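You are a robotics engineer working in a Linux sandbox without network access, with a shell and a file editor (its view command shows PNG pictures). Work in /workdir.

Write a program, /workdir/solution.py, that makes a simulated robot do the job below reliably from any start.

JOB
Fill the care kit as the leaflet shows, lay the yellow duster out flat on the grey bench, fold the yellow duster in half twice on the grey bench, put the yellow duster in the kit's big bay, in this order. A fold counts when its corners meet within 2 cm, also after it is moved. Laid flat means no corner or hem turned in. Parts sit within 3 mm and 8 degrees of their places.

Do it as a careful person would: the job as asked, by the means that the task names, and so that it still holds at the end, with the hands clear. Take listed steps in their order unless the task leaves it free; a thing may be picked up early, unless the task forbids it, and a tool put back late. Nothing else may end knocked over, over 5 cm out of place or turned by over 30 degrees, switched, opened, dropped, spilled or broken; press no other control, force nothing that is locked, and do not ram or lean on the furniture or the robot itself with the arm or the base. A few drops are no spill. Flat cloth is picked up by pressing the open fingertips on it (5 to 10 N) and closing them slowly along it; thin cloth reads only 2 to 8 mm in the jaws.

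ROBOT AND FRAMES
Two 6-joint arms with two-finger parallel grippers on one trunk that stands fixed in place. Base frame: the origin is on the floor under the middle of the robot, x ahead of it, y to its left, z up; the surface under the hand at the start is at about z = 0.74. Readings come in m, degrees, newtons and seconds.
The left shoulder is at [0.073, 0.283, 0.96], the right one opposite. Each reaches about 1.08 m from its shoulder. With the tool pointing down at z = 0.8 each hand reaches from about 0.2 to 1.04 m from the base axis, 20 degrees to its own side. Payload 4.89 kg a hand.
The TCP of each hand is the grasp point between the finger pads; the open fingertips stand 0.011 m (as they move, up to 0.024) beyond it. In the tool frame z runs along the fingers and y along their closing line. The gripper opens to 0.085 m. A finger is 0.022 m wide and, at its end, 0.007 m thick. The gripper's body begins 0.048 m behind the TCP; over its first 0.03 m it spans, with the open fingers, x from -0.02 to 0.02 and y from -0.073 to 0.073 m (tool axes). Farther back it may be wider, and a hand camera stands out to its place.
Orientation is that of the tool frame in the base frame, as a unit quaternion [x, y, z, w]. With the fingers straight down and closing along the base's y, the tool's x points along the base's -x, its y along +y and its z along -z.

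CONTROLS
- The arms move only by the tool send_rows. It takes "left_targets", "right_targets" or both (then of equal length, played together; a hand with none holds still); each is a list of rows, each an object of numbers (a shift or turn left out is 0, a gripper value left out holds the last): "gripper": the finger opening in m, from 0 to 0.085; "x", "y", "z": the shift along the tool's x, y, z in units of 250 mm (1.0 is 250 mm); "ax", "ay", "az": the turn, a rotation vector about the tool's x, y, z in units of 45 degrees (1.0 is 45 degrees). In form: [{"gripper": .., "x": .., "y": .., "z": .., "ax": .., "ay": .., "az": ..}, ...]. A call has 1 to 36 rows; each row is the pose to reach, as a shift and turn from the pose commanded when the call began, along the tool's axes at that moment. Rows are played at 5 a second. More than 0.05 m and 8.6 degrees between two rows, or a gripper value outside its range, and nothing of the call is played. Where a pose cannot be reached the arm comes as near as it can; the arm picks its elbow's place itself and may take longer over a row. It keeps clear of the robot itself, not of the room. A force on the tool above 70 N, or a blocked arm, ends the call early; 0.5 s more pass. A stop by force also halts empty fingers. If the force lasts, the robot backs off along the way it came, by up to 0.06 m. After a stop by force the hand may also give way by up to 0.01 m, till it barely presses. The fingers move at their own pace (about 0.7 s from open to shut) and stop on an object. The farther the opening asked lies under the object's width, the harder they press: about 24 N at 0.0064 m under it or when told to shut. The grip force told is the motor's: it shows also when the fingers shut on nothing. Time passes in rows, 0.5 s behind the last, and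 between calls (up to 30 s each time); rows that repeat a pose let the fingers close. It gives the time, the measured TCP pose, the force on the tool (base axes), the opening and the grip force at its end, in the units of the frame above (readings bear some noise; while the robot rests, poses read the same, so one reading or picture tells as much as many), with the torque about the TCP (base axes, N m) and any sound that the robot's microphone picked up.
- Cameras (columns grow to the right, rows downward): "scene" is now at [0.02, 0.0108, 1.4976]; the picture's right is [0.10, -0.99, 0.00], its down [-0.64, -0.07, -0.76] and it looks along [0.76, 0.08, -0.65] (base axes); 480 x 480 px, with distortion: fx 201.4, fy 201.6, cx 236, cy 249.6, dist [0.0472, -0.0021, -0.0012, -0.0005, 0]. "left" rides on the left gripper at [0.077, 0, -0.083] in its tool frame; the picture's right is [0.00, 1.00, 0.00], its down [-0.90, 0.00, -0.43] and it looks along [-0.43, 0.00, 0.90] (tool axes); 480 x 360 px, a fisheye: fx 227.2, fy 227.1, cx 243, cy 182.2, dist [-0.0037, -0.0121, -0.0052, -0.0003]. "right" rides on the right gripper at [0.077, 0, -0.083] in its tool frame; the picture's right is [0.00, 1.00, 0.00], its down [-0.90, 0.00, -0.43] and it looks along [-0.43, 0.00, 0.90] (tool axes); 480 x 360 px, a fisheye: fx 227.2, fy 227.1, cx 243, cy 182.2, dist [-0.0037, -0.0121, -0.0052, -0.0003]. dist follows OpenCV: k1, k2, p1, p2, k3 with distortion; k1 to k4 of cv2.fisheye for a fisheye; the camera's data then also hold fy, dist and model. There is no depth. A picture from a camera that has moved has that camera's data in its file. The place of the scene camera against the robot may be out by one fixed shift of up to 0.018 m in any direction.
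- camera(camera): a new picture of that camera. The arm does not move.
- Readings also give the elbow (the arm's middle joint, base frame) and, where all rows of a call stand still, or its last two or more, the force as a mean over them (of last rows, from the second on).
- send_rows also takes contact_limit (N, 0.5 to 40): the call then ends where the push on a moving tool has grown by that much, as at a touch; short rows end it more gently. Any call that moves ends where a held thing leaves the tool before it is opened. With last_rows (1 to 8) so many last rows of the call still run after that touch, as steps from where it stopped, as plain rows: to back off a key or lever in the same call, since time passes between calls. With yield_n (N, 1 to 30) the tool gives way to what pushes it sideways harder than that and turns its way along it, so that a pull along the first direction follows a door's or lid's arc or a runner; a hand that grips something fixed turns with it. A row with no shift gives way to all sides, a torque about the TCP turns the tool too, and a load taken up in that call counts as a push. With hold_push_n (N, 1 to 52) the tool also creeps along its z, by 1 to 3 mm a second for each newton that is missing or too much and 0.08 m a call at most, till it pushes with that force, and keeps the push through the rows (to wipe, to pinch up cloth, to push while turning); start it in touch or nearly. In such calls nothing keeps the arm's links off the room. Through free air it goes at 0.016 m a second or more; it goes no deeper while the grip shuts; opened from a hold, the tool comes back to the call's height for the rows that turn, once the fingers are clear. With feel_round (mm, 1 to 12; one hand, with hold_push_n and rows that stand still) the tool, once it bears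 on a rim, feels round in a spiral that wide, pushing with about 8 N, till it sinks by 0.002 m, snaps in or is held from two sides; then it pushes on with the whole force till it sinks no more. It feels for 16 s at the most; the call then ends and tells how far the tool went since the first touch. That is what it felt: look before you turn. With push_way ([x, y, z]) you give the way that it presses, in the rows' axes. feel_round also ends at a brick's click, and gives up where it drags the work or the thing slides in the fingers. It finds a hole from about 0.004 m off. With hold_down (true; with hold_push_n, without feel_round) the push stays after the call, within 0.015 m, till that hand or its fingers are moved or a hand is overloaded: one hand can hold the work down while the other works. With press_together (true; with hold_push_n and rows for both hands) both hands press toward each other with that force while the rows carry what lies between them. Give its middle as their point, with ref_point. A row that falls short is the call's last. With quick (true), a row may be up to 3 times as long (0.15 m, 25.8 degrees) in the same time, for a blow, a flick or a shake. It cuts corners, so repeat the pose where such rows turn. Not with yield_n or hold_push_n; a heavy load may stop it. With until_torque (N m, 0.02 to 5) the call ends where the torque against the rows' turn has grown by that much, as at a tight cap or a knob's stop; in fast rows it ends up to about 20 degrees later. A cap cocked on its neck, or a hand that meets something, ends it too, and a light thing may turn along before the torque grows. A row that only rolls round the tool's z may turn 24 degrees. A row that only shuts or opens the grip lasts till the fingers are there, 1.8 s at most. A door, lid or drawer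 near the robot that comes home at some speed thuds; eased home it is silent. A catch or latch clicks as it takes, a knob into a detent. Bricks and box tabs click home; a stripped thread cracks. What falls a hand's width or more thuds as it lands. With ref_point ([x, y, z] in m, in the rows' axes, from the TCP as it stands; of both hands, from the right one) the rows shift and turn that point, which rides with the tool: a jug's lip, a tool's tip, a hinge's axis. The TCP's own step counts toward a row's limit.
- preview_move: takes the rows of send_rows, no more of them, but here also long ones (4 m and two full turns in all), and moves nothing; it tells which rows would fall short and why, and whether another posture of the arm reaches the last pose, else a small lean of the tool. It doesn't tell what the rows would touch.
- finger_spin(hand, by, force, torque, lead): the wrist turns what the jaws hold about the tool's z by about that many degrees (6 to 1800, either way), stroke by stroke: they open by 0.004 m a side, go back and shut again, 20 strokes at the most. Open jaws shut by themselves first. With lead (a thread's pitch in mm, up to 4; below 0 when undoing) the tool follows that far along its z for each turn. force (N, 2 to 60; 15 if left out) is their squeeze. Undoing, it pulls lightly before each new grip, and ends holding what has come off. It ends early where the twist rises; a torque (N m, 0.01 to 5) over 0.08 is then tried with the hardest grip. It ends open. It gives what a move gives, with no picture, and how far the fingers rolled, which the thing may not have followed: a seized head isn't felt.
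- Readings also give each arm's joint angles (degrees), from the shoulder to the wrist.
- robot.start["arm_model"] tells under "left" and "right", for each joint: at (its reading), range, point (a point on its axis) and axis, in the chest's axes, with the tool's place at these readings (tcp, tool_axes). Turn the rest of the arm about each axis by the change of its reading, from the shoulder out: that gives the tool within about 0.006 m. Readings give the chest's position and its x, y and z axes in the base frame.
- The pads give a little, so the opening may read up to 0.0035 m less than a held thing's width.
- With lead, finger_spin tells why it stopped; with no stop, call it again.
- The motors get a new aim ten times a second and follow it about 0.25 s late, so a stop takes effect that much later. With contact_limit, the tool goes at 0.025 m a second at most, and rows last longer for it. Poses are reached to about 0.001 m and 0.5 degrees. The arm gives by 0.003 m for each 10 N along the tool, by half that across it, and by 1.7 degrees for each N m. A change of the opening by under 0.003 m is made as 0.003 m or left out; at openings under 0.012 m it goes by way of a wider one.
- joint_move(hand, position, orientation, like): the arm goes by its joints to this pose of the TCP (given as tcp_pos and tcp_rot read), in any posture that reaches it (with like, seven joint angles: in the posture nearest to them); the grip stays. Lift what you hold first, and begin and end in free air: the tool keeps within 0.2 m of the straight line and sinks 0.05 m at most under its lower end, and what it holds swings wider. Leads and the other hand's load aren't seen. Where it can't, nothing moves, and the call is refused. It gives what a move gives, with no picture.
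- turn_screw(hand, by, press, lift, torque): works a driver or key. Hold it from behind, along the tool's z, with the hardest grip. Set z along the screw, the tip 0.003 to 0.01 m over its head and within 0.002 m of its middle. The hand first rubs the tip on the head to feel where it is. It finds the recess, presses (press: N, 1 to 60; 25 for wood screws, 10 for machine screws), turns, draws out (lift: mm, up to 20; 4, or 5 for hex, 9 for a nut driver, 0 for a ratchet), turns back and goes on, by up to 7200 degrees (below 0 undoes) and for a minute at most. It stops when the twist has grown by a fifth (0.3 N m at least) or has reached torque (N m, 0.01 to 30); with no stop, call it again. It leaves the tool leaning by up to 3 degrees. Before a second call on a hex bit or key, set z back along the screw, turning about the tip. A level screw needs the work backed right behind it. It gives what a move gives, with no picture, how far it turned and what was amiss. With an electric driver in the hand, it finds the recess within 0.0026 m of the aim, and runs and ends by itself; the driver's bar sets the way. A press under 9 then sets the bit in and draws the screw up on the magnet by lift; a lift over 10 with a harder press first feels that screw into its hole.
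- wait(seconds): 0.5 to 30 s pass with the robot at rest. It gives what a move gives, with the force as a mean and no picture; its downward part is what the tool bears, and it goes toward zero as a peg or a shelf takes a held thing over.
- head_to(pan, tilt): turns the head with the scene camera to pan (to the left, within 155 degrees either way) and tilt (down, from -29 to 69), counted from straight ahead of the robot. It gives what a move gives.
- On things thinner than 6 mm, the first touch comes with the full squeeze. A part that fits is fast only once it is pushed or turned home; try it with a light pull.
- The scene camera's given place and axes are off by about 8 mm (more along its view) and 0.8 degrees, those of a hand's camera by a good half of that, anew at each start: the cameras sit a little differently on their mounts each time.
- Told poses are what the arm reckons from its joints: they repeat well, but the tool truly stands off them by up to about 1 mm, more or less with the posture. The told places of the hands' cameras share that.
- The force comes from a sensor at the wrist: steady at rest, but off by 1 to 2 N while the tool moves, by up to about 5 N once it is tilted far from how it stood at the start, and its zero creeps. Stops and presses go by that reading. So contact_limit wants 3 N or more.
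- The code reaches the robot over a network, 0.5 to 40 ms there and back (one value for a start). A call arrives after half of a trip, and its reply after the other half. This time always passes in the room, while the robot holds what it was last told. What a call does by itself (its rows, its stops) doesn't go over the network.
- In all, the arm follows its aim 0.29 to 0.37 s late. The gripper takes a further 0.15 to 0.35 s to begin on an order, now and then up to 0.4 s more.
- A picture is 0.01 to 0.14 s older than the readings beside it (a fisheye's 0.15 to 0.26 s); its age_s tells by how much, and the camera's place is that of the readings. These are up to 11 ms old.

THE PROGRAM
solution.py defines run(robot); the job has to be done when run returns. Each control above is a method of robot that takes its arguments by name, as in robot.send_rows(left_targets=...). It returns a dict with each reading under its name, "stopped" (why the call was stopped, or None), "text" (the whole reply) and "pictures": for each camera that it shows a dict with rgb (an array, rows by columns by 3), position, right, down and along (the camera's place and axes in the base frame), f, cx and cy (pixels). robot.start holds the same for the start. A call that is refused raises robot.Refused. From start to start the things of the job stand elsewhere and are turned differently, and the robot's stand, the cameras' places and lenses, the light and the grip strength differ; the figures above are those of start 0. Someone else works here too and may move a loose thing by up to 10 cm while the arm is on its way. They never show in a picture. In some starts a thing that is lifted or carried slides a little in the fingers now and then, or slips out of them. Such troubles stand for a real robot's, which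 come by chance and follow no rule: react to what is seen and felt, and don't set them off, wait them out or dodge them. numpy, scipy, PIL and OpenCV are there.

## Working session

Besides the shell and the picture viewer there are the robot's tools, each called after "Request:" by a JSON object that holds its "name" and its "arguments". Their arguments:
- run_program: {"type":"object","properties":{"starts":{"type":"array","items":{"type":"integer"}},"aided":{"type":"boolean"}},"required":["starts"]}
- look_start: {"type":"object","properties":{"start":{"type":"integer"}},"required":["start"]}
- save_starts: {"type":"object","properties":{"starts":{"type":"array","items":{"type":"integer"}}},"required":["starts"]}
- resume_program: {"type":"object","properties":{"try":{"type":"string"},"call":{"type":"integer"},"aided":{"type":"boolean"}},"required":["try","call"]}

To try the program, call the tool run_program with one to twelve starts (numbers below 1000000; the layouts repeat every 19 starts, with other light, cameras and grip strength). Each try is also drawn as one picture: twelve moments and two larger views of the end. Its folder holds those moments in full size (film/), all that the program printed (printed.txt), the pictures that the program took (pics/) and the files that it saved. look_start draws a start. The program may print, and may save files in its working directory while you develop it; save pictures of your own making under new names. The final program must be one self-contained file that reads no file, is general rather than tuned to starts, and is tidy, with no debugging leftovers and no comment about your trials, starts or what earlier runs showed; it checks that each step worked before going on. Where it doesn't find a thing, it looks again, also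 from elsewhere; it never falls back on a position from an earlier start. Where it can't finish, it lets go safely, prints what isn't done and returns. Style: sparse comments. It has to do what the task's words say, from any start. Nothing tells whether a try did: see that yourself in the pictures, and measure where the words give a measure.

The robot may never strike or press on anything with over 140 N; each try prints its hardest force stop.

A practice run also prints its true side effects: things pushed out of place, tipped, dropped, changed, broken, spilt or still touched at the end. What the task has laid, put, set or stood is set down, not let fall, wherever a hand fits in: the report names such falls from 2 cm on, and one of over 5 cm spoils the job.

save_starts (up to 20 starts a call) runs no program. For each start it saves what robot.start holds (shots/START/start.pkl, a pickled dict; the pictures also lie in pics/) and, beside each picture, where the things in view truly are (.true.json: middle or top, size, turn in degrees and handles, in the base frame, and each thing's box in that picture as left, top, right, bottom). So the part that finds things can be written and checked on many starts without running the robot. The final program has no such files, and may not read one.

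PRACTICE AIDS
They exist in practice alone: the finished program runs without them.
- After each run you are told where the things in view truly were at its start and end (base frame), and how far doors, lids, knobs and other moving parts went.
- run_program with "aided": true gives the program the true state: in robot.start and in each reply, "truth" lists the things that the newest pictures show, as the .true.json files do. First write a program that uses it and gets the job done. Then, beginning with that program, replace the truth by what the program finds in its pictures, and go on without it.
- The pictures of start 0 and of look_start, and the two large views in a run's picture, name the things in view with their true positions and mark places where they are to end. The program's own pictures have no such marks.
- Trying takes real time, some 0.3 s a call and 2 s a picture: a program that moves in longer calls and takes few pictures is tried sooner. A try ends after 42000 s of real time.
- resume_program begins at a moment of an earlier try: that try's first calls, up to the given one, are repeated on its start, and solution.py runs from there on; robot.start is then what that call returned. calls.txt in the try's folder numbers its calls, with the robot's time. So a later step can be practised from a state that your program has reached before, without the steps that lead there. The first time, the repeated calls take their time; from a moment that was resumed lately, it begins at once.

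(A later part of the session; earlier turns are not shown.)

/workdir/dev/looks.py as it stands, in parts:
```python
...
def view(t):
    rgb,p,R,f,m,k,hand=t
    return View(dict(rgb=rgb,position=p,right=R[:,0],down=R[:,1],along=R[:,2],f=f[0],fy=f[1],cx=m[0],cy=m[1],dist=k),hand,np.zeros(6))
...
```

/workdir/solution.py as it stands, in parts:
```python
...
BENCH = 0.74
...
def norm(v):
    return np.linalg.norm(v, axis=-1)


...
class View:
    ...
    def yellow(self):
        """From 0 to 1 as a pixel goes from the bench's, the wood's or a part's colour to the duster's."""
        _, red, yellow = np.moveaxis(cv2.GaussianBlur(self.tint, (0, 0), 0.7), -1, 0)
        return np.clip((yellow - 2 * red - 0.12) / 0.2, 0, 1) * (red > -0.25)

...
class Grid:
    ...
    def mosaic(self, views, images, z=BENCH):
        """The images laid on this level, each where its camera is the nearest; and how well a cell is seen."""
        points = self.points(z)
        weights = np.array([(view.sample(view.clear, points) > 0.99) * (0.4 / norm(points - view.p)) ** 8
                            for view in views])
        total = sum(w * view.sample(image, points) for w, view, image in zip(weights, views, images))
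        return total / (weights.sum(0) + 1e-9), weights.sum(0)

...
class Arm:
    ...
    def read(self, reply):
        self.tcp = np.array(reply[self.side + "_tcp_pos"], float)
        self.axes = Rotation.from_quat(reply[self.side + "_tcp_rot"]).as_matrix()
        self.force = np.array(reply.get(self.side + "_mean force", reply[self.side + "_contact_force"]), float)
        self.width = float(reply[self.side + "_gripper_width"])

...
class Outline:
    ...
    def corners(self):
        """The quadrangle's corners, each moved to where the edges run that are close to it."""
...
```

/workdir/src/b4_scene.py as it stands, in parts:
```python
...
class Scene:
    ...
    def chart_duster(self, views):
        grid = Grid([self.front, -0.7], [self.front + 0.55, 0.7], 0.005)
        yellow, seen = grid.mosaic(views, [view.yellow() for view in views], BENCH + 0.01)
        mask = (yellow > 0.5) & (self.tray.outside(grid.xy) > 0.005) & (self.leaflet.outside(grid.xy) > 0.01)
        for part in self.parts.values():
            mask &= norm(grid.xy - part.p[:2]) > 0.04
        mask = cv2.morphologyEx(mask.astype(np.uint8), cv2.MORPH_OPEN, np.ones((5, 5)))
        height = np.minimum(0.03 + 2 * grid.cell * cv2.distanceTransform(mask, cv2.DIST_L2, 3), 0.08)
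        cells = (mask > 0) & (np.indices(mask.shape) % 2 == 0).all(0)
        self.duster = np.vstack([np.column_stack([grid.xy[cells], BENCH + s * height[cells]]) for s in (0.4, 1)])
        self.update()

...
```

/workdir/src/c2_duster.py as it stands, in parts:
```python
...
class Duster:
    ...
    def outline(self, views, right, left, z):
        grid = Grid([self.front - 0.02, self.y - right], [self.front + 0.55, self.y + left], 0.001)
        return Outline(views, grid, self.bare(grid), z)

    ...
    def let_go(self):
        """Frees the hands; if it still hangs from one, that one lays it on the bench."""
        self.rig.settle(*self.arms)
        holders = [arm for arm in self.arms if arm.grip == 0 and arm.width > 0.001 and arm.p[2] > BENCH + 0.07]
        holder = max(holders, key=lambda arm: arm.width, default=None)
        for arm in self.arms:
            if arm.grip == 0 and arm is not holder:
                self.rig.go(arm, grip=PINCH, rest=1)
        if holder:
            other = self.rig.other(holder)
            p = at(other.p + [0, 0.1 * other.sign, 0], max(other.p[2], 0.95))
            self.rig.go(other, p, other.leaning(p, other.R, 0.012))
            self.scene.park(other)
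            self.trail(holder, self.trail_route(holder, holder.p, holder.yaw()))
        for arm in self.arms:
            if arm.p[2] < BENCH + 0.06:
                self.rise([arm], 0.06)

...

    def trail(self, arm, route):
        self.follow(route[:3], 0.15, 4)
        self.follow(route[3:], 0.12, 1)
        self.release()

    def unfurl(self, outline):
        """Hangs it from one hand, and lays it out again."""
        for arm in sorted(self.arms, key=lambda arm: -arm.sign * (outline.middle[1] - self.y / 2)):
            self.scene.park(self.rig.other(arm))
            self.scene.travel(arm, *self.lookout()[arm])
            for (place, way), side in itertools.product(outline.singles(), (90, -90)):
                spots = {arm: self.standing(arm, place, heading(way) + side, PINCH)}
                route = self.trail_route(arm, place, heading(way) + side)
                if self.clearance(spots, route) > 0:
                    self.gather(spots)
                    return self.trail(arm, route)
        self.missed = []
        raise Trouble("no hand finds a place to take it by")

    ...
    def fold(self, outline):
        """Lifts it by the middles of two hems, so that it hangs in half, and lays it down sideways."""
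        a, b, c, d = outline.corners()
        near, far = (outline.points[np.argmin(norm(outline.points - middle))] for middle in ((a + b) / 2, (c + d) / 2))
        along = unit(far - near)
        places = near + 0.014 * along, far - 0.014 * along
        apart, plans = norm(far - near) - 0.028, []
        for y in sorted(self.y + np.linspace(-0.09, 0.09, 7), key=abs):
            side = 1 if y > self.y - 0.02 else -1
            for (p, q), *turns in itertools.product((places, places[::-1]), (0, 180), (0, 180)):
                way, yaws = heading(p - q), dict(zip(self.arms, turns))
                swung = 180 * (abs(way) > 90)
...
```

```bash
cd /workdir && python3 - <<'E'
s=open('src/b4_scene.py').read()
s=s.replace("        yellow, seen = grid.mosaic(views, [view.yellow() for view in views], BENCH + 0.01)","        yellow, _ = grid.mosaic(views, [view.yellow() for view in views], BENCH + 0.01)")
open('src/b4_scene.py','w').write(s)
s=open('src/c2_duster.py').read()
s=s.replace("def trail(self, arm, route):","def trail(self, route):").replace("self.trail(holder, self.trail_route","self.trail(self.trail_route").replace("self.trail(arm, route)","self.trail(route)")
s=s.replace("""        a, b, c, d = outline.corners()
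        apart, way = norm(a - b) - 0.032""","""        a, b = outline.corners()[:2]
        apart, way = norm(a - b) - 0.032""")
open('src/c2_duster.py','w').write(s)
E
grep -n "def edges" -A8 src/*.py | head -30; cat src/*.py > solution.py; awk 'length>125{print FILENAME": "FNR": "length}' src/*.py; python3 -m py_compile solution.py
```

```text
src/b2_parts.py:65:    def edges(self, eye):
src/b2_parts.py-66-        """Points and tangents of the outline and the colour borders, as seen from the eye."""
src/b2_parts.py-67-        R, distance, height = self.facing(eye)
src/b2_parts.py-68-        points, tangents = [], []
src/b2_parts.py-69-
src/b2_parts.py-70-        def shows(k, cos):
src/b2_parts.py-71-            return self.normals[k, 0] * (distance * cos - self.r[k]) + self.normals[k, 1] * (height - self.z[k])
src/b2_parts.py-72-
src/b2_parts.py-73-        for k in range(1, len(self.lengths)):
--
src/b3_tray.py:29:    def edges(self, eye):
src/b3_tray.py-30-        return self.p + self.points @ self.R.T, self.tangents @ self.R.T
src/b3_tray.py-31-
src/b3_tray.py-32-    def hides(self, points, eye):
src/b3_tray.py-33-        share = np.maximum(self.top - points[:, 2:], 0) / (eye[2] - points[:, 2:])
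src/b3_tray.py-34-        return (points[:, 2] < self.top - 0.001) & self.solid(points + share * (eye - points))
src/b3_tray.py-35-
src/b3_tray.py-36-    def local(self, xy):
src/b3_tray.py-37-        return (np.asarray(xy)[..., :2] - self.p[:2]) @ self.R[:2, :2]
src/b2_parts.py: 10: 133
src/c1_outline.py: 123: 127
```

Request:
{"name": "run_program", "arguments": {"starts": [1012,1013,1014,1015,1016,1017,1018,1019,1020,1021,1022,1023]}}

```text
start 1012: the program ran to its end; ended at 781 s after 351 calls; force stops 0; side effects: none; picture: runs/085_start1012/film.png
truly, at the start (base frame, m): green wax tin middle [0.552, -0.305, 0.766], turned -106.0 degrees; red wax tin middle [0.419, -0.189, 0.766], turned 151.0 degrees; oil bottle middle [0.587, -0.181, 0.79], turned 21.0 degrees; cream filler stick middle [0.447, -0.321, 0.783], turned -81.0 degrees; orange filler stick middle [0.459, -0.265, 0.783], turned -81.0 degrees; brown filler stick middle [0.532, -0.183, 0.783], turned -81.0 degrees; black filler stick middle [0.531, -0.245, 0.783], turned -81.0 degrees; round wax brush middle [0.71, -0.241, 0.78], turned -5.0 degrees; yellow duster middle [0.524, 0.035, 0.764], its own corners [[0.578, 0.054, 0.741], [0.593, -0.029, 0.741], [0.506, 0.065, 0.807], [0.545, 0.136, 0.741]], 20% lying open; grey bench top [0.695, 0.06, 0.74], turned -90.0 degrees; kit's big bay top [0.494, 0.385, 0.746], turned -90.0 degrees; polish parts board middle [0.541, -0.244, 0.744], turned -81.0 degrees; care kit tray middle [0.555, 0.385, 0.751], turned -90.0 degrees; care kit leaflet middle [0.842, 0.028, 0.873], turned -84.0 degrees
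truly, at the end (base frame, m): green wax tin middle [0.627, 0.464, 0.764], turned -91.0 degrees; red wax tin middle [0.627, 0.385, 0.764], turned 151.0 degrees; oil bottle middle [0.627, 0.307, 0.788], turned 21.0 degrees; cream filler stick middle [0.688, 0.481, 0.781], turned -111.0 degrees; orange filler stick middle [0.687, 0.436, 0.781], turned -6.0 degrees; brown filler stick middle [0.688, 0.391, 0.781], turned -21.0 degrees; black filler stick middle [0.687, 0.346, 0.781], turned 24.0 degrees; round wax brush middle [0.688, 0.294, 0.786], turned 41.0 degrees; yellow duster middle [0.502, 0.381, 0.75], its own corners [[0.419, 0.31, 0.754], [0.431, 0.313, 0.747], [0.432, 0.311, 0.748], [0.417, 0.311, 0.748]], 26% lying open; grey bench top [0.695, 0.06, 0.74], turned -90.0 degrees; kit's big bay top [0.494, 0.385, 0.746], turned -90.0 degrees; care kit tray middle [0.555, 0.385, 0.751], turned -90.0 degrees

start 1013: the program ran to its end; ended at 1356 s after 576 calls; force stops 0; side effects: none; picture: runs/085_start1013/film.png
truly, at the start (base frame, m): green wax tin middle [0.892, -0.367, 0.763], turned -48.0 degrees; red wax tin middle [0.668, -0.29, 0.766], turned -83.0 degrees; oil bottle middle [0.802, -0.335, 0.79], turned -70.0 degrees; cream filler stick middle [0.617, -0.42, 0.783], turned -97.0 degrees; orange filler stick middle [0.643, -0.369, 0.783], turned -97.0 degrees; brown filler stick middle [0.736, -0.309, 0.783], turned -97.0 degrees; black filler stick middle [0.719, -0.37, 0.783], turned -97.0 degrees; round wax brush middle [0.81, -0.434, 0.788], turned -83.0 degrees; yellow duster middle [0.729, -0.073, 0.761], its own corners [[0.77, -0.007, 0.741], [0.832, -0.083, 0.743], [0.684, -0.052, 0.79], [0.663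, 0.025, 0.741]], 21% lying open; grey bench top [0.895, -0.04, 0.74], turned -90.0 degrees; kit's big bay top [0.694, 0.285, 0.746], turned -90.0 degrees; polish parts board middle [0.728, -0.371, 0.744], turned -97.0 degrees; care kit tray middle [0.755, 0.285, 0.751], turned -90.0 degrees
truly, at the end (base frame, m): green wax tin middle [0.826, 0.359, 0.764], turned -17.0 degrees; red wax tin middle [0.825, 0.283, 0.764], turned -53.0 degrees; oil bottle middle [0.824, 0.205, 0.788], turned -41.0 degrees; cream filler stick middle [0.889, 0.377, 0.781], turned -53.0 degrees; orange filler stick middle [0.888, 0.332, 0.781], turned -23.0 degrees; brown filler stick middle [0.887, 0.287, 0.781], turned -24.0 degrees; black filler stick middle [0.886, 0.242, 0.781], turned 7.0 degrees; round wax brush middle [0.885, 0.19, 0.786], turned -100.0 degrees; yellow duster middle [0.7, 0.29, 0.75], its own corners [[0.622, 0.361, 0.747], [0.628, 0.365, 0.747], [0.623, 0.364, 0.755], [0.622, 0.362, 0.749]], 26% lying open; grey bench top [0.895, -0.04, 0.74], turned -90.0 degrees; kit's big bay top [0.693, 0.284, 0.746], turned -91.0 degrees
duster: the fingers did not get hold of it
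duster: it does not come to lie flat

start 1014: the program ran to its end; ended at 814 s after 358 calls; force stops 0; side effects: none; picture: runs/085_start1014/film.png
truly, at the start (base frame, m): green wax tin middle [0.569, -0.404, 0.766], turned 20.0 degrees; red wax tin middle [0.388, -0.284, 0.766], turned -99.0 degrees; oil bottle middle [0.499, -0.431, 0.79], turned 47.0 degrees; cream filler stick middle [0.413, -0.422, 0.783], turned -88.0 degrees; orange filler stick middle [0.432, -0.368, 0.783], turned -88.0 degrees; brown filler stick middle [0.515, -0.295, 0.783], turned -88.0 degrees; black filler stick middle [0.507, -0.358, 0.783], turned -88.0 degrees; round wax brush middle [0.703, -0.298, 0.78], turned 75.0 degrees; yellow duster middle [0.47, -0.079, 0.758], its own corners [[0.526, -0.047, 0.741], [0.581, -0.102, 0.741], [0.399, -0.061, 0.741], [0.449, 0.019, 0.741]], 23% lying open; grey bench top [0.695, -0.04, 0.74], turned -90.0 degrees; kit's big bay top [0.494, 0.285, 0.746], turned -90.0 degrees; care kit tray middle [0.555, 0.285, 0.751], turned -90.0 degrees; polish parts board middle [0.517, -0.357, 0.744], turned -88.0 degrees; care kit leaflet middle [0.85, 0.002, 0.873], turned -88.0 degrees
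truly, at the end (base frame, m): green wax tin middle [0.63, 0.361, 0.764], turned 140.0 degrees; red wax tin middle [0.629, 0.283, 0.764], turned -68.0 degrees; oil bottle middle [0.628, 0.205, 0.788], turned 62.0 degrees; cream filler stick middle [0.691, 0.379, 0.781], turned 31.0 degrees; orange filler stick middle [0.691, 0.333, 0.781], turned -14.0 degrees; brown filler stick middle [0.691, 0.288, 0.781], turned -74.0 degrees; black filler stick middle [0.69, 0.243, 0.781], turned -88.0 degrees; round wax brush middle [0.689, 0.191, 0.786], turned 45.0 degrees; yellow duster middle [0.502, 0.289, 0.75], its own corners [[0.422, 0.361, 0.749], [0.426, 0.361, 0.747], [0.426, 0.36, 0.757], [0.427, 0.36, 0.755]], 25% lying open; grey bench top [0.695, -0.04, 0.74], turned -90.0 degrees; kit's big bay top [0.496, 0.284, 0.746], turned -91.0 degrees; care kit tray middle [0.557, 0.283, 0.751], turned -91.0 degrees; polish parts board middle [0.517, -0.357, 0.744], turned -88.0 degrees
black stick: it does not show where it was
duster: the fingers did not get hold of it

start 1015: the program ran to its end; ended at 828 s after 370 calls; force stops 0; side effects: none; picture: runs/085_start1015/film.png
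truly, at the start (base frame, m): green wax tin middle [0.798, -0.359, 0.766], turned 40.0 degrees; red wax tin middle [0.527, -0.306, 0.766], turned -83.0 degrees; oil bottle middle [0.595, -0.258, 0.79], turned -162.0 degrees; cream filler stick middle [0.571, -0.386, 0.783], turned -88.0 degrees; orange filler stick middle [0.589, -0.331, 0.783], turned -88.0 degrees; brown filler stick middle [0.671, -0.257, 0.783], turned -88.0 degrees; black filler stick middle [0.663, -0.32, 0.783], turned -88.0 degrees; round wax brush middle [0.492, -0.362, 0.78], turned 65.0 degrees; yellow duster middle [0.574, 0.037, 0.761], its own corners [[0.627, 0.062, 0.741], [0.672, -0.006, 0.741], [0.542, 0.08, 0.784], [0.516, 0.113, 0.741]], 20% lying open; grey bench top [0.795, 0.01, 0.74], turned -90.0 degrees; kit's big bay top [0.594, 0.335, 0.746], turned -90.0 degrees; care kit tray middle [0.655, 0.335, 0.751], turned -90.0 degrees; polish parts board middle [0.673, -0.319, 0.744], turned -88.0 degrees; care kit leaflet middle [0.943, -0.017, 0.873], turned -89.0 degrees
truly, at the end (base frame, m): green wax tin middle [0.728, 0.41, 0.764], turned 74.0 degrees; red wax tin middle [0.727, 0.332, 0.764], turned -80.0 degrees; oil bottle middle [0.726, 0.255, 0.788], turned -162.0 degrees; cream filler stick middle [0.79, 0.428, 0.781], turned 16.0 degrees; orange filler stick middle [0.789, 0.383, 0.781], turned 46.0 degrees; brown filler stick middle [0.788, 0.337, 0.781], turned -24.0 degrees; black filler stick middle [0.788, 0.293, 0.781], turned -14.0 degrees; round wax brush middle [0.787, 0.241, 0.786], turned 108.0 degrees; yellow duster middle [0.599, 0.334, 0.75], its own corners [[0.521, 0.263, 0.749], [0.527, 0.26, 0.75], [0.524, 0.259, 0.747], [0.525, 0.259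, 0.749]], 26% lying open; grey bench top [0.795, 0.01, 0.74], turned -90.0 degrees; kit's big bay top [0.594, 0.335, 0.746], turned -91.0 degrees; care kit tray middle [0.655, 0.334, 0.751], turned -91.0 degrees

start 1016: the program ran to its end; ended at 802 s after 368 calls; force stops 0; side effects: none; picture: runs/085_start1016/film.png
truly, at the start (base frame, m): green wax tin middle [0.76, -0.415, 0.766], turned 0.0 degrees; red wax tin middle [0.51, -0.291, 0.766], turned -68.0 degrees; oil bottle middle [0.752, -0.34, 0.79], turned -177.0 degrees; cream filler stick middle [0.532, -0.435, 0.783], turned -85.0 degrees; orange filler stick middle [0.548, -0.379, 0.783], turned -85.0 degrees; brown filler stick middle [0.626, -0.302, 0.783], turned -85.0 degrees; black filler stick middle [0.622, -0.365, 0.783], turned -85.0 degrees; round wax brush middle [0.681, -0.297, 0.788], turned -171.0 degrees; yellow duster middle [0.623, -0.025, 0.763], its own corners [[0.66, 0.036, 0.741], [0.718, -0.036, 0.742], [0.592, -0.006, 0.794], [0.532, 0.024, 0.742]], 18% lying open; grey bench top [0.795, -0.04, 0.74], turned -90.0 degrees; kit's big bay top [0.594, 0.285, 0.746], turned -90.0 degrees; care kit tray middle [0.655, 0.285, 0.751], turned -90.0 degrees; polish parts board middle [0.632, -0.364, 0.744], turned -85.0 degrees; care kit leaflet middle [0.978, -0.06, 0.873], turned -98.0 degrees
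truly, at the end (base frame, m): green wax tin middle [0.731, 0.365, 0.764], turned -17.0 degrees; red wax tin middle [0.729, 0.286, 0.764], turned -67.0 degrees; oil bottle middle [0.727, 0.209, 0.788], turned -147.0 degrees; cream filler stick middle [0.793, 0.381, 0.781], turned 34.0 degrees; orange filler stick middle [0.792, 0.336, 0.781], turned -26.0 degrees; brown filler stick middle [0.79, 0.29, 0.781], turned -11.0 degrees; black filler stick middle [0.789, 0.246, 0.781], turned 4.0 degrees; round wax brush middle [0.788, 0.194, 0.786], turned -126.0 degrees; yellow duster middle [0.6, 0.294, 0.75], its own corners [[0.528, 0.371, 0.75], [0.524, 0.37, 0.749], [0.524, 0.37, 0.747], [0.536, 0.371, 0.753]], 27% lying open; grey bench top [0.795, -0.04, 0.74], turned -90.0 degrees; kit's big bay top [0.596, 0.289, 0.746], turned -91.0 degrees; care kit tray middle [0.657, 0.288, 0.751], turned -91.0 degrees

start 1017: the program ran to its end; ended at 938 s after 423 calls; force stops 0; side effects: none; picture: runs/085_start1017/film.png
truly, at the start (base frame, m): green wax tin middle [0.633, -0.327, 0.766], turned 154.0 degrees; red wax tin middle [0.395, -0.347, 0.763], turned 18.0 degrees; oil bottle middle [0.602, -0.246, 0.79], turned -179.0 degrees; cream filler stick middle [0.457, -0.381, 0.783], turned -86.0 degrees; orange filler stick middle [0.473, -0.325, 0.783], turned -86.0 degrees; brown filler stick middle [0.552, -0.249, 0.783], turned -86.0 degrees; black filler stick middle [0.547, -0.312, 0.783], turned -86.0 degrees; round wax brush middle [0.745, -0.252, 0.753], turned -85.0 degrees; yellow duster middle [0.538, -0.035, 0.762], its own corners [[0.598, 0.028, 0.741], [0.641, -0.07, 0.745], [0.504, -0.014, 0.798], [0.517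, 0.04, 0.744]], 21% lying open; grey bench top [0.695, 0.01, 0.74], turned -90.0 degrees; kit's big bay top [0.494, 0.335, 0.746], turned -90.0 degrees; polish parts board middle [0.557, -0.311, 0.744], turned -86.0 degrees; care kit tray middle [0.555, 0.335, 0.751], turned -90.0 degrees; care kit leaflet middle [0.852, 0.115, 0.873], turned -94.0 degrees
truly, at the end (base frame, m): green wax tin middle [0.63, 0.416, 0.764], turned -158.0 degrees; red wax tin middle [0.629, 0.339, 0.764], turned 122.0 degrees; oil bottle middle [0.627, 0.26, 0.788], turned -179.0 degrees; cream filler stick middle [0.691, 0.434, 0.781], turned -102.0 degrees; orange filler stick middle [0.69, 0.388, 0.781], turned -9.0 degrees; brown filler stick middle [0.689, 0.343, 0.781], turned -4.0 degrees; black filler stick middle [0.689, 0.298, 0.781], turned -27.0 degrees; round wax brush middle [0.688, 0.246, 0.786], turned -142.0 degrees; yellow duster middle [0.502, 0.336, 0.75], its own corners [[0.422, 0.267, 0.752], [0.429, 0.263, 0.747], [0.425, 0.262, 0.749], [0.42, 0.269, 0.751]], 26% lying open; grey bench top [0.695, 0.01, 0.74], turned -90.0 degrees; kit's big bay top [0.495, 0.34, 0.746], turned -91.0 degrees; care kit tray middle [0.556, 0.339, 0.751], turned -91.0 degrees
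brush: it does not show where it was

start 1018: the program ran to its end; ended at 754 s after 366 calls; force stops 0; side effects: none; picture: runs/085_start1018/film.png
truly, at the start (base frame, m): green wax tin middle [0.825, -0.435, 0.763], turned 112.0 degrees; red wax tin middle [0.499, -0.298, 0.763], turned -103.0 degrees; oil bottle middle [0.698, -0.366, 0.79], turned -109.0 degrees; cream filler stick middle [0.553, -0.436, 0.783], turned -92.0 degrees; orange filler stick middle [0.576, -0.383, 0.783], turned -92.0 degrees; brown filler stick middle [0.664, -0.317, 0.783], turned -92.0 degrees; black filler stick middle [0.651, -0.378, 0.783], turned -92.0 degrees; round wax brush middle [0.759, -0.301, 0.788], turned 135.0 degrees; yellow duster middle [0.597, -0.011, 0.762], its own corners [[0.666, 0.018, 0.741], [0.667, -0.083, 0.741], [0.595, 0.015, 0.801], [0.629, 0.089, 0.741]], 19% lying open; grey bench top [0.795, -0.04, 0.74], turned -90.0 degrees; kit's big bay top [0.594, 0.285, 0.746], turned -90.0 degrees; care kit tray middle [0.655, 0.285, 0.751], turned -90.0 degrees; polish parts board middle [0.661, -0.379, 0.744], turned -92.0 degrees; care kit leaflet middle [0.946, 0.034, 0.873], turned -87.0 degrees
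truly, at the end (base frame, m): green wax tin middle [0.727, 0.363, 0.764], turned 128.0 degrees; red wax tin middle [0.726, 0.285, 0.764], turned -148.0 degrees; oil bottle middle [0.726, 0.207, 0.788], turned -94.0 degrees; cream filler stick middle [0.788, 0.381, 0.781], turned -47.0 degrees; orange filler stick middle [0.787, 0.336, 0.781], turned -17.0 degrees; brown filler stick middle [0.787, 0.29, 0.781], turned -17.0 degrees; black filler stick middle [0.787, 0.245, 0.781], turned -18.0 degrees; round wax brush middle [0.787, 0.194, 0.786], turned 105.0 degrees; yellow duster middle [0.595, 0.28, 0.752], its own corners [[0.516, 0.359, 0.747], [0.539, 0.356, 0.754], [0.526, 0.349, 0.749], [0.54, 0.361, 0.751]], 27% lying open; grey bench top [0.795, -0.04, 0.74], turned -90.0 degrees; kit's big bay top [0.594, 0.285, 0.746], turned -90.0 degrees; care kit tray middle [0.655, 0.285, 0.751], turned -90.0 degrees

start 1019: the program ran to its end; ended at 822 s after 387 calls; force stops 0; side effects: none; picture: runs/085_start1019/film.png
truly, at the start (base frame, m): green wax tin middle [0.908, -0.16, 0.766], turned 33.0 degrees; red wax tin middle [0.697, -0.173, 0.766], turned 14.0 degrees; oil bottle middle [0.554, -0.174, 0.757], turned -93.0 degrees; cream filler stick middle [0.66, -0.286, 0.783], turned -92.0 degrees; orange filler stick middle [0.682, -0.233, 0.783], turned -92.0 degrees; brown filler stick middle [0.77, -0.166, 0.783], turned -92.0 degrees; black filler stick middle [0.758, -0.228, 0.783], turned -92.0 degrees; round wax brush middle [0.82, -0.233, 0.788], turned -114.0 degrees; yellow duster middle [0.669, 0.15, 0.76], its own corners [[0.712, 0.197, 0.741], [0.767, 0.139, 0.741], [0.623, 0.169, 0.782], [0.61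, 0.225, 0.741]], 20% lying open; grey bench top [0.895, 0.11, 0.74], turned -90.0 degrees; kit's big bay top [0.694, 0.435, 0.746], turned -90.0 degrees; care kit tray middle [0.755, 0.435, 0.751], turned -90.0 degrees; polish parts board middle [0.768, -0.228, 0.744], turned -92.0 degrees
truly, at the end (base frame, m): green wax tin middle [0.827, 0.513, 0.764], turned 62.0 degrees; red wax tin middle [0.826, 0.435, 0.764], turned 14.0 degrees; oil bottle middle [0.827, 0.357, 0.788], turned -84.0 degrees; cream filler stick middle [0.888, 0.531, 0.781], turned -92.0 degrees; orange filler stick middle [0.887, 0.486, 0.781], turned -62.0 degrees; brown filler stick middle [0.888, 0.441, 0.781], turned -17.0 degrees; black filler stick middle [0.887, 0.396, 0.781], turned -32.0 degrees; round wax brush middle [0.887, 0.344, 0.786], turned -54.0 degrees; yellow duster middle [0.7, 0.431, 0.751], its own corners [[0.642, 0.362, 0.754], [0.64, 0.359, 0.754], [0.626, 0.36, 0.751], [0.629, 0.361, 0.757]], 26% lying open; grey bench top [0.895, 0.11, 0.74], turned -90.0 degrees; kit's big bay top [0.693, 0.435, 0.746], turned -90.0 degrees
truly, parts that move: brown carton right bottom flap turns from 90 (shut) to 0 (open) degrees: -0 at the start, -0 to -0 on the way, -0 at the end; brown carton back bottom flap turns from 90 (shut) to 0 (open) degrees: 0 at the start, 0 to 0 on the way, 0 at the end; brown carton front bottom flap turns from 90 (shut) to 0 (open) degrees: 0 at the start, 0 to 0 on the way, 0 at the end; brown carton back wall turns from 90 (shut) to 0 (open) degrees: 178 at the start, 178 to 178 on the way, 178 at the end

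start 1020: the program ran to its end; ended at 759 s after 354 calls; force stops 0; side effects: none; picture: runs/085_start1020/film.png
truly, at the start (base frame, m): green wax tin middle [0.822, -0.387, 0.764], turned -54.0 degrees; red wax tin middle [0.494, -0.331, 0.762], turned -44.0 degrees; oil bottle middle [0.753, -0.297, 0.79], turned -44.0 degrees; cream filler stick middle [0.558, -0.368, 0.783], turned -92.0 degrees; orange filler stick middle [0.581, -0.314, 0.783], turned -92.0 degrees; brown filler stick middle [0.668, -0.248, 0.783], turned -92.0 degrees; black filler stick middle [0.656, -0.309, 0.783], turned -92.0 degrees; round wax brush middle [0.706, -0.23, 0.788], turned -180.0 degrees; yellow duster middle [0.633, 0.066, 0.764], its own corners [[0.704, 0.089, 0.741], [0.706, -0.005, 0.745], [0.587, 0.086, 0.793], [0.652, 0.161, 0.741]], 19% lying open; grey bench top [0.795, 0.01, 0.74], turned -90.0 degrees; kit's big bay top [0.594, 0.335, 0.746], turned -90.0 degrees; polish parts board middle [0.666, -0.31, 0.744], turned -92.0 degrees; care kit tray middle [0.655, 0.335, 0.751], turned -90.0 degrees
truly, at the end (base frame, m): green wax tin middle [0.728, 0.412, 0.764], turned -8.0 degrees; red wax tin middle [0.728, 0.334, 0.764], turned -74.0 degrees; oil bottle middle [0.726, 0.255, 0.788], turned -28.0 degrees; cream filler stick middle [0.788, 0.428, 0.781], turned -74.0 degrees; orange filler stick middle [0.789, 0.384, 0.781], turned -18.0 degrees; brown filler stick middle [0.788, 0.338, 0.781], turned -47.0 degrees; black filler stick middle [0.787, 0.294, 0.781], turned -33.0 degrees; round wax brush middle [0.787, 0.242, 0.786], turned -135.0 degrees; yellow duster middle [0.595, 0.329, 0.749], its own corners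 [[0.515, 0.263, 0.747], [0.513, 0.262, 0.749], [0.513, 0.256, 0.75], [0.522, 0.257, 0.752]], 27% lying open; grey bench top [0.795, 0.01, 0.74], turned -90.0 degrees; kit's big bay top [0.594, 0.334, 0.746], turned -90.0 degrees; care kit tray middle [0.655, 0.334, 0.751], turned -90.0 degrees

start 1021: the program ran to its end; ended at 768 s after 372 calls; force stops 0; side effects: none; picture: runs/085_start1021/film.png
truly, at the start (base frame, m): green wax tin middle [0.723, -0.33, 0.766], turned -153.0 degrees; red wax tin middle [0.561, -0.362, 0.766], turned 90.0 degrees; oil bottle middle [0.75, -0.236, 0.79], turned -74.0 degrees; cream filler stick middle [0.515, -0.362, 0.783], turned -92.0 degrees; orange filler stick middle [0.537, -0.309, 0.783], turned -92.0 degrees; brown filler stick middle [0.624, -0.241, 0.783], turned -92.0 degrees; black filler stick middle [0.612, -0.303, 0.783], turned -92.0 degrees; round wax brush middle [0.655, -0.379, 0.788], turned 129.0 degrees; yellow duster middle [0.576, 0.027, 0.759], its own corners [[0.637, 0.057, 0.741], [0.66, -0.037, 0.741], [0.581, 0.069, 0.79], [0.558, 0.101, 0.741]], 20% lying open; grey bench top [0.795, 0.01, 0.74], turned -90.0 degrees; kit's big bay top [0.594, 0.335, 0.746], turned -90.0 degrees; polish parts board middle [0.622, -0.303, 0.744], turned -92.0 degrees; care kit tray middle [0.655, 0.335, 0.751], turned -90.0 degrees
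truly, at the end (base frame, m): green wax tin middle [0.723, -0.33, 0.766], turned -153.0 degrees; red wax tin middle [0.561, -0.362, 0.766], turned 90.0 degrees; oil bottle middle [0.75, -0.236, 0.79], turned -74.0 degrees; cream filler stick middle [0.787, 0.432, 0.781], turned -92.0 degrees; orange filler stick middle [0.787, 0.386, 0.781], turned 29.0 degrees; brown filler stick middle [0.787, 0.342, 0.781], turned -59.0 degrees; black filler stick middle [0.787, 0.296, 0.781], turned -32.0 degrees; round wax brush middle [0.802, 0.18, 0.753], turned 91.0 degrees; yellow duster middle [0.578, 0.025, 0.758], its own corners [[0.633, 0.038, 0.741], [0.658, -0.044, 0.741], [0.586, 0.068, 0.786], [0.56, 0.1, 0.741]], 21% lying open; grey bench top [0.795, 0.01, 0.74], turned -90.0 degrees; kit's big bay top [0.593, 0.335, 0.746], turned -90.0 degrees; care kit tray middle [0.654, 0.335, 0.751], turned -90.0 degrees
survey: the right camera's views do not agree
survey: the right camera's views do not agree
brush: stopped in row 13 (left hand): the held thing left the tool; the commanded pose is now the measured one
brush: it does not show where it was
brush: no hand can take it
brush: no hand can take it
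brush: no hand can take it
brush: it does not show where it was
brush: no hand can take it
brush: it does not show where it was
brush: no hand can take it
brush: it does not show where it was
brush: it does not show where it was
brush: it does not show where it was
Not done (Trouble('the brush is not in the kit')): filling the kit; spreading, folding and stowing the duster; checking the kit.

start 1022: the program ran to its end; ended at 761 s after 353 calls; force stops 0; side effects: none; picture: runs/085_start1022/film.png
truly, at the start (base frame, m): green wax tin middle [0.665, -0.286, 0.766], turned 21.0 degrees; red wax tin middle [0.477, -0.132, 0.766], turned -179.0 degrees; oil bottle middle [0.82, -0.216, 0.757], turned 90.0 degrees; cream filler stick middle [0.5, -0.277, 0.783], turned -90.0 degrees; orange filler stick middle [0.52, -0.223, 0.783], turned -90.0 degrees; brown filler stick middle [0.605, -0.153, 0.783], turned -90.0 degrees; black filler stick middle [0.595, -0.215, 0.783], turned -90.0 degrees; round wax brush middle [0.745, -0.151, 0.788], turned -141.0 degrees; yellow duster middle [0.579, 0.161, 0.761], its own corners [[0.636, 0.185, 0.741], [0.66, 0.102, 0.741], [0.574, 0.181, 0.803], [0.603, 0.251, 0.741]], 20% lying open; grey bench top [0.745, 0.11, 0.74], turned -90.0 degrees; kit's big bay top [0.544, 0.435, 0.746], turned -90.0 degrees; care kit tray middle [0.605, 0.435, 0.751], turned -90.0 degrees; polish parts board middle [0.605, -0.215, 0.744], turned -90.0 degrees; care kit leaflet middle [0.932, 0.093, 0.873], turned -82.0 degrees
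truly, at the end (base frame, m): green wax tin middle [0.677, 0.515, 0.764], turned 36.0 degrees; red wax tin middle [0.677, 0.437, 0.764], turned -179.0 degrees; oil bottle middle [0.676, 0.359, 0.788], turned -69.0 degrees; cream filler stick middle [0.738, 0.533, 0.781], turned -105.0 degrees; orange filler stick middle [0.738, 0.488, 0.781], turned -15.0 degrees; brown filler stick middle [0.738, 0.443, 0.781], turned -60.0 degrees; black filler stick middle [0.737, 0.398, 0.781], turned -15.0 degrees; round wax brush middle [0.737, 0.346, 0.786], turned -93.0 degrees; yellow duster middle [0.549, 0.437, 0.75], its own corners [[0.47, 0.366, 0.749], [0.48, 0.363, 0.752], [0.474, 0.359, 0.747], [0.475, 0.359, 0.749]], 27% lying open; grey bench top [0.745, 0.11, 0.74], turned -90.0 degrees; kit's big bay top [0.543, 0.438, 0.746], turned -90.0 degrees; care kit tray middle [0.604, 0.437, 0.751], turned -90.0 degrees

start 1023: the program ran to its end; ended at 1459 s after 611 calls; force stops 0; side effects: none; picture: runs/085_start1023/film.png
truly, at the start (base frame, m): green wax tin middle [0.596, -0.483, 0.766], turned -116.0 degrees; red wax tin middle [0.458, -0.332, 0.766], turned 123.0 degrees; oil bottle middle [0.714, -0.4, 0.79], turned 72.0 degrees; cream filler stick middle [0.484, -0.467, 0.783], turned -94.0 degrees; orange filler stick middle [0.508, -0.415, 0.783], turned -94.0 degrees; brown filler stick middle [0.598, -0.351, 0.783], turned -94.0 degrees; black filler stick middle [0.583, -0.412, 0.783], turned -94.0 degrees; round wax brush middle [0.789, -0.343, 0.753], turned -94.0 degrees; yellow duster middle [0.611, -0.104, 0.762], its own corners [[0.687, -0.066, 0.741], [0.695, -0.168, 0.749], [0.573, -0.056, 0.77],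 [0.602, -0.027, 0.741]], 19% lying open; grey bench top [0.745, -0.09, 0.74], turned -90.0 degrees; kit's big bay top [0.544, 0.235, 0.746], turned -90.0 degrees; polish parts board middle [0.593, -0.413, 0.744], turned -94.0 degrees; care kit tray middle [0.605, 0.235, 0.751], turned -90.0 degrees; care kit leaflet middle [0.926, -0.045, 0.873], turned -87.0 degrees
truly, at the end (base frame, m): green wax tin middle [0.678, 0.311, 0.764], turned -101.0 degrees; red wax tin middle [0.678, 0.233, 0.764], turned 123.0 degrees; oil bottle middle [0.677, 0.155, 0.788], turned 87.0 degrees; cream filler stick middle [0.739, 0.329, 0.781], turned 40.0 degrees; orange filler stick middle [0.74, 0.284, 0.781], turned -20.0 degrees; brown filler stick middle [0.739, 0.239, 0.781], turned -20.0 degrees; black filler stick middle [0.738, 0.193, 0.781], turned -17.0 degrees; round wax brush middle [0.738, 0.141, 0.786], turned 162.0 degrees; yellow duster middle [0.542, 0.234, 0.75], its own corners [[0.468, 0.308, 0.751], [0.464, 0.305, 0.752], [0.46, 0.302, 0.747], [0.474, 0.311, 0.752]], 27% lying open; grey bench top [0.745, -0.09, 0.74], turned -90.0 degrees; kit's big bay top [0.545, 0.234, 0.746], turned -90.0 degrees; care kit tray middle [0.606, 0.233, 0.751], turned -90.0 degrees; polish parts board middle [0.593, -0.413, 0.744], turned -94.0 degrees
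duster: its corners do not meet
```

```bash
cd /workdir && cp solution.py dev/solution_085.py && cat runs/085_start1021/printed.txt | head -30; wc -l runs/085_start1021/calls.txt; ls runs/085_start1021/pics | wc -l; cat dev/sheet.py
```

```text
survey: the right camera's views do not agree
survey: the right camera's views do not agree
brush: stopped in row 13 (left hand): the held thing left the tool; the commanded pose is now the measured one
brush: it does not show where it was
brush: no hand can take it
brush: no hand can take it
brush: no hand can take it
brush: it does not show where it was
brush: no hand can take it
brush: it does not show where it was
brush: no hand can take it
brush: it does not show where it was
brush: it does not show where it was
brush: it does not show where it was
Not done (Trouble('the brush is not in the kit')): filling the kit; spreading, folding and stowing the duster; checking the kit.
372 runs/085_start1021/calls.txt
288
import sys
from PIL import Image, ImageDraw
# usage: sheet.py out cols scale [r] files...
out=sys.argv[1]; cols=int(sys.argv[2]); sc=float(sys.argv[3]); fs=sys.argv[4:]
rot=fs[0]=='r'
if rot: fs=fs[1:]
import os
fs=[f for f in fs if os.path.exists(f)]
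ims=[Image.open(f).convert('RGB') for f in fs]
if rot: ims=[i.rotate(180) if 'scene' not in f else i for i,f in zip(ims,fs)]
ims=[i.resize((int(i.width*sc),int(i.height*sc)),Image.LANCZOS) for i in ims]
w=max(i.width for i in ims); h=max(i.height for i in ims)
W=Image.new('RGB',(w*cols,h*((len(ims)+cols-1)//cols)))
for k,im in enumerate(ims):
    ImageDraw.Draw(im).text((3,3),'/'.join(fs[k].split('/')[-3:]).replace('pics/',''),fill=(0,255,255))
    W.paste(im,((k%cols)*w,(k//cols)*h))
W.save(out)
```

View /workdir/runs/085_start1021/film.png

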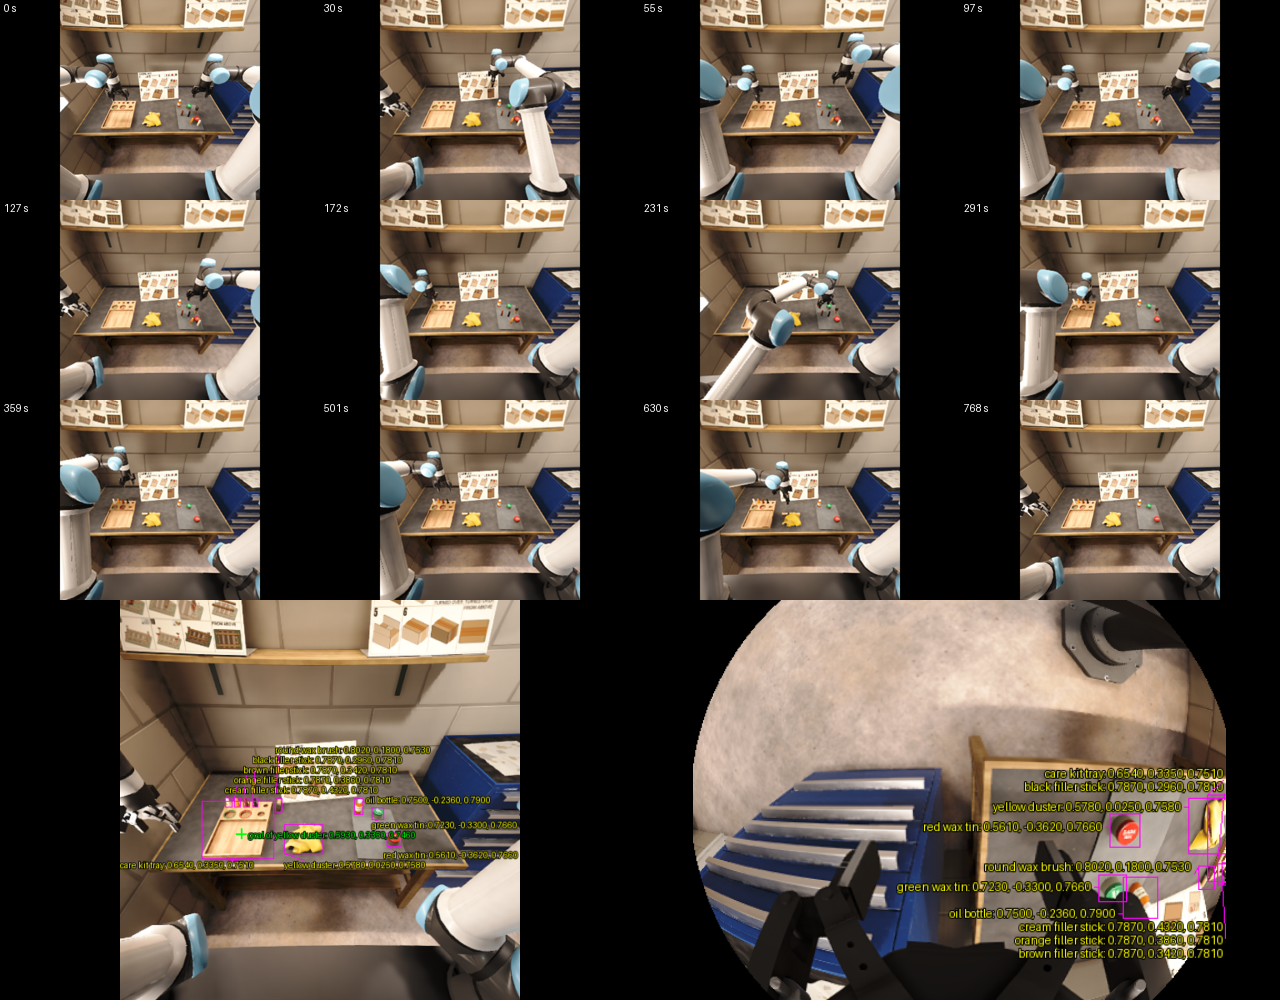

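```bash
cd /workdir && awk '$2>270 && $2<480' runs/085_start1021/calls.txt | awk '{printf "%s:%s:%s ",$1,$2,substr($4,1,4)}'; echo; ls runs/085_start1021/pics/*.png | xargs -n1 basename | tr '\n' ' ' | cut -c1-2600
```

```text
141:272.1:send 142:272.2:came 143:273.9:send 144:274.8:send 145:282.2:send 146:282.2:came 147:283.4:send 148:285.9:send 149:288.1:send 150:290.9:send 151:291.9:send 152:293.0:wait 153:293.8:send 154:295.3:send 155:297.8:send 156:297.8:came 157:301.9:send 158:301.9:came 159:303.8:send 160:306.6:send 161:306.6:came 162:308.4:send 163:309.2:send 164:310.4:send 165:313.7:send 166:319.2:send 167:322.8:send 168:323.9:send 169:324.9:wait 170:325.8:send 171:327.2:send 172:329.7:send 173:330.8:send 174:336.2:send 175:340.7:send 176:340.7:came 177:341.9:send 178:344.7:send 179:344.7:came 180:346.3:send 181:347.1:send 182:350.5:send 183:351.6:wait 184:352.8:send 185:353.9:wait 186:354.7:send 187:356.4:send 188:358.9:send 189:361.4:send 190:361.4:came 191:366.2:send 192:366.2:came 193:369.3:send 194:369.3:came 195:372.1:send 196:372.1:came 197:375.4:send 198:375.5:came 199:380.6:send 200:380.6:came 201:385.8:send 202:385.8:came 203:389.1:send 204:389.1:came 205:394.2:send 206:394.3:came 207:402.0:send 208:402.0:came 209:406.2:send 210:406.2:came 211:409.5:send 212:409.5:came 213:414.7:send 214:414.7:came 215:420.0:send 216:420.0:came 217:423.3:send 218:423.3:came 219:428.5:send 220:428.5:came 221:436.2:send 222:436.2:came 223:440.8:send 224:440.8:came 225:443.9:send 226:443.9:came 227:446.5:send 228:446.5:came 229:449.9:send 230:449.9:came 231:455.0:send 232:455.0:came 233:460.7:send 234:460.7:came 235:464.0:send 236:464.1:came 237:469.2:send 238:469.2:came 239:474.5:send 240:474.5:came 241:477.8:send 242:477.8:came 
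000_left.png 000_right.png 000_scene.png 002_left.png 003_right.png 006_left.png 008_left.png 011_left.png 013_left.png 018_right.png 021_right.png 024_right.png 026_right.png 029_left.png 030_right.png 032_left.png 035_left.png 038_left.png 040_left.png 045_right.png 048_right.png 051_right.png 053_right.png 056_left.png 057_right.png 059_left.png 062_left.png 065_left.png 067_left.png 072_right.png 075_right.png 077_right.png 080_right.png 083_right.png 085_right.png 088_right.png 093_left.png 096_left.png 102_left.png 113_left.png 116_left.png 119_left.png 121_left.png 127_left.png 141_left.png 144_left.png 147_left.png 149_left.png 154_left.png 165_left.png 167_left.png 170_left.png 175_left.png 186_left.png 188_right.png 192_right.png 209_left.png 212_left.png 224_left.png 226_left.png 228_left.png 230_left.png 232_left.png 235_left.png 237_left.png 239_left.png 241_left.png 244_left.png 246_left.png 248_left.png 250_left.png 252_left.png 255_left.png 257_left.png 259_left.png 261_left.png 263_left.png 266_left.png 268_left.png 270_left.png 272_left.png 274_left.png 276_left.png 279_left.png 281_left.png 283_left.png 285_left.png 287_left.png 289_left.png 292_left.png 294_left.png 296_left.png 298_left.png 300_left.png 302_left.png 305_left.png 307_left.png 309_left.png 311_left.png 313_left.png 315_left.png 317_left.png 320_left.png 322_left.png 324_left.png 326_left.png 328_left.png 330_left.png 332_left.png 334_left.png 337_left.png 339_left.png 341_left.png 343_left.png 345_left.png 347_left.png 349_left.png 352_left.png 354_left.png 356_left.png 358_left.png 360_left.png 362_left.png 364_left.png 366_left.png 369_left.png 371_left.png 373_left.png 375_left.png 377_left.png 379_left.png 381_left.png 383_left.png 386_left.png 388_left.png 390_left.png 392_left.png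 394_left.png 396_left.png 398_left.png 400_left.png 402_left.png 406_left.png 416_left.png 
```

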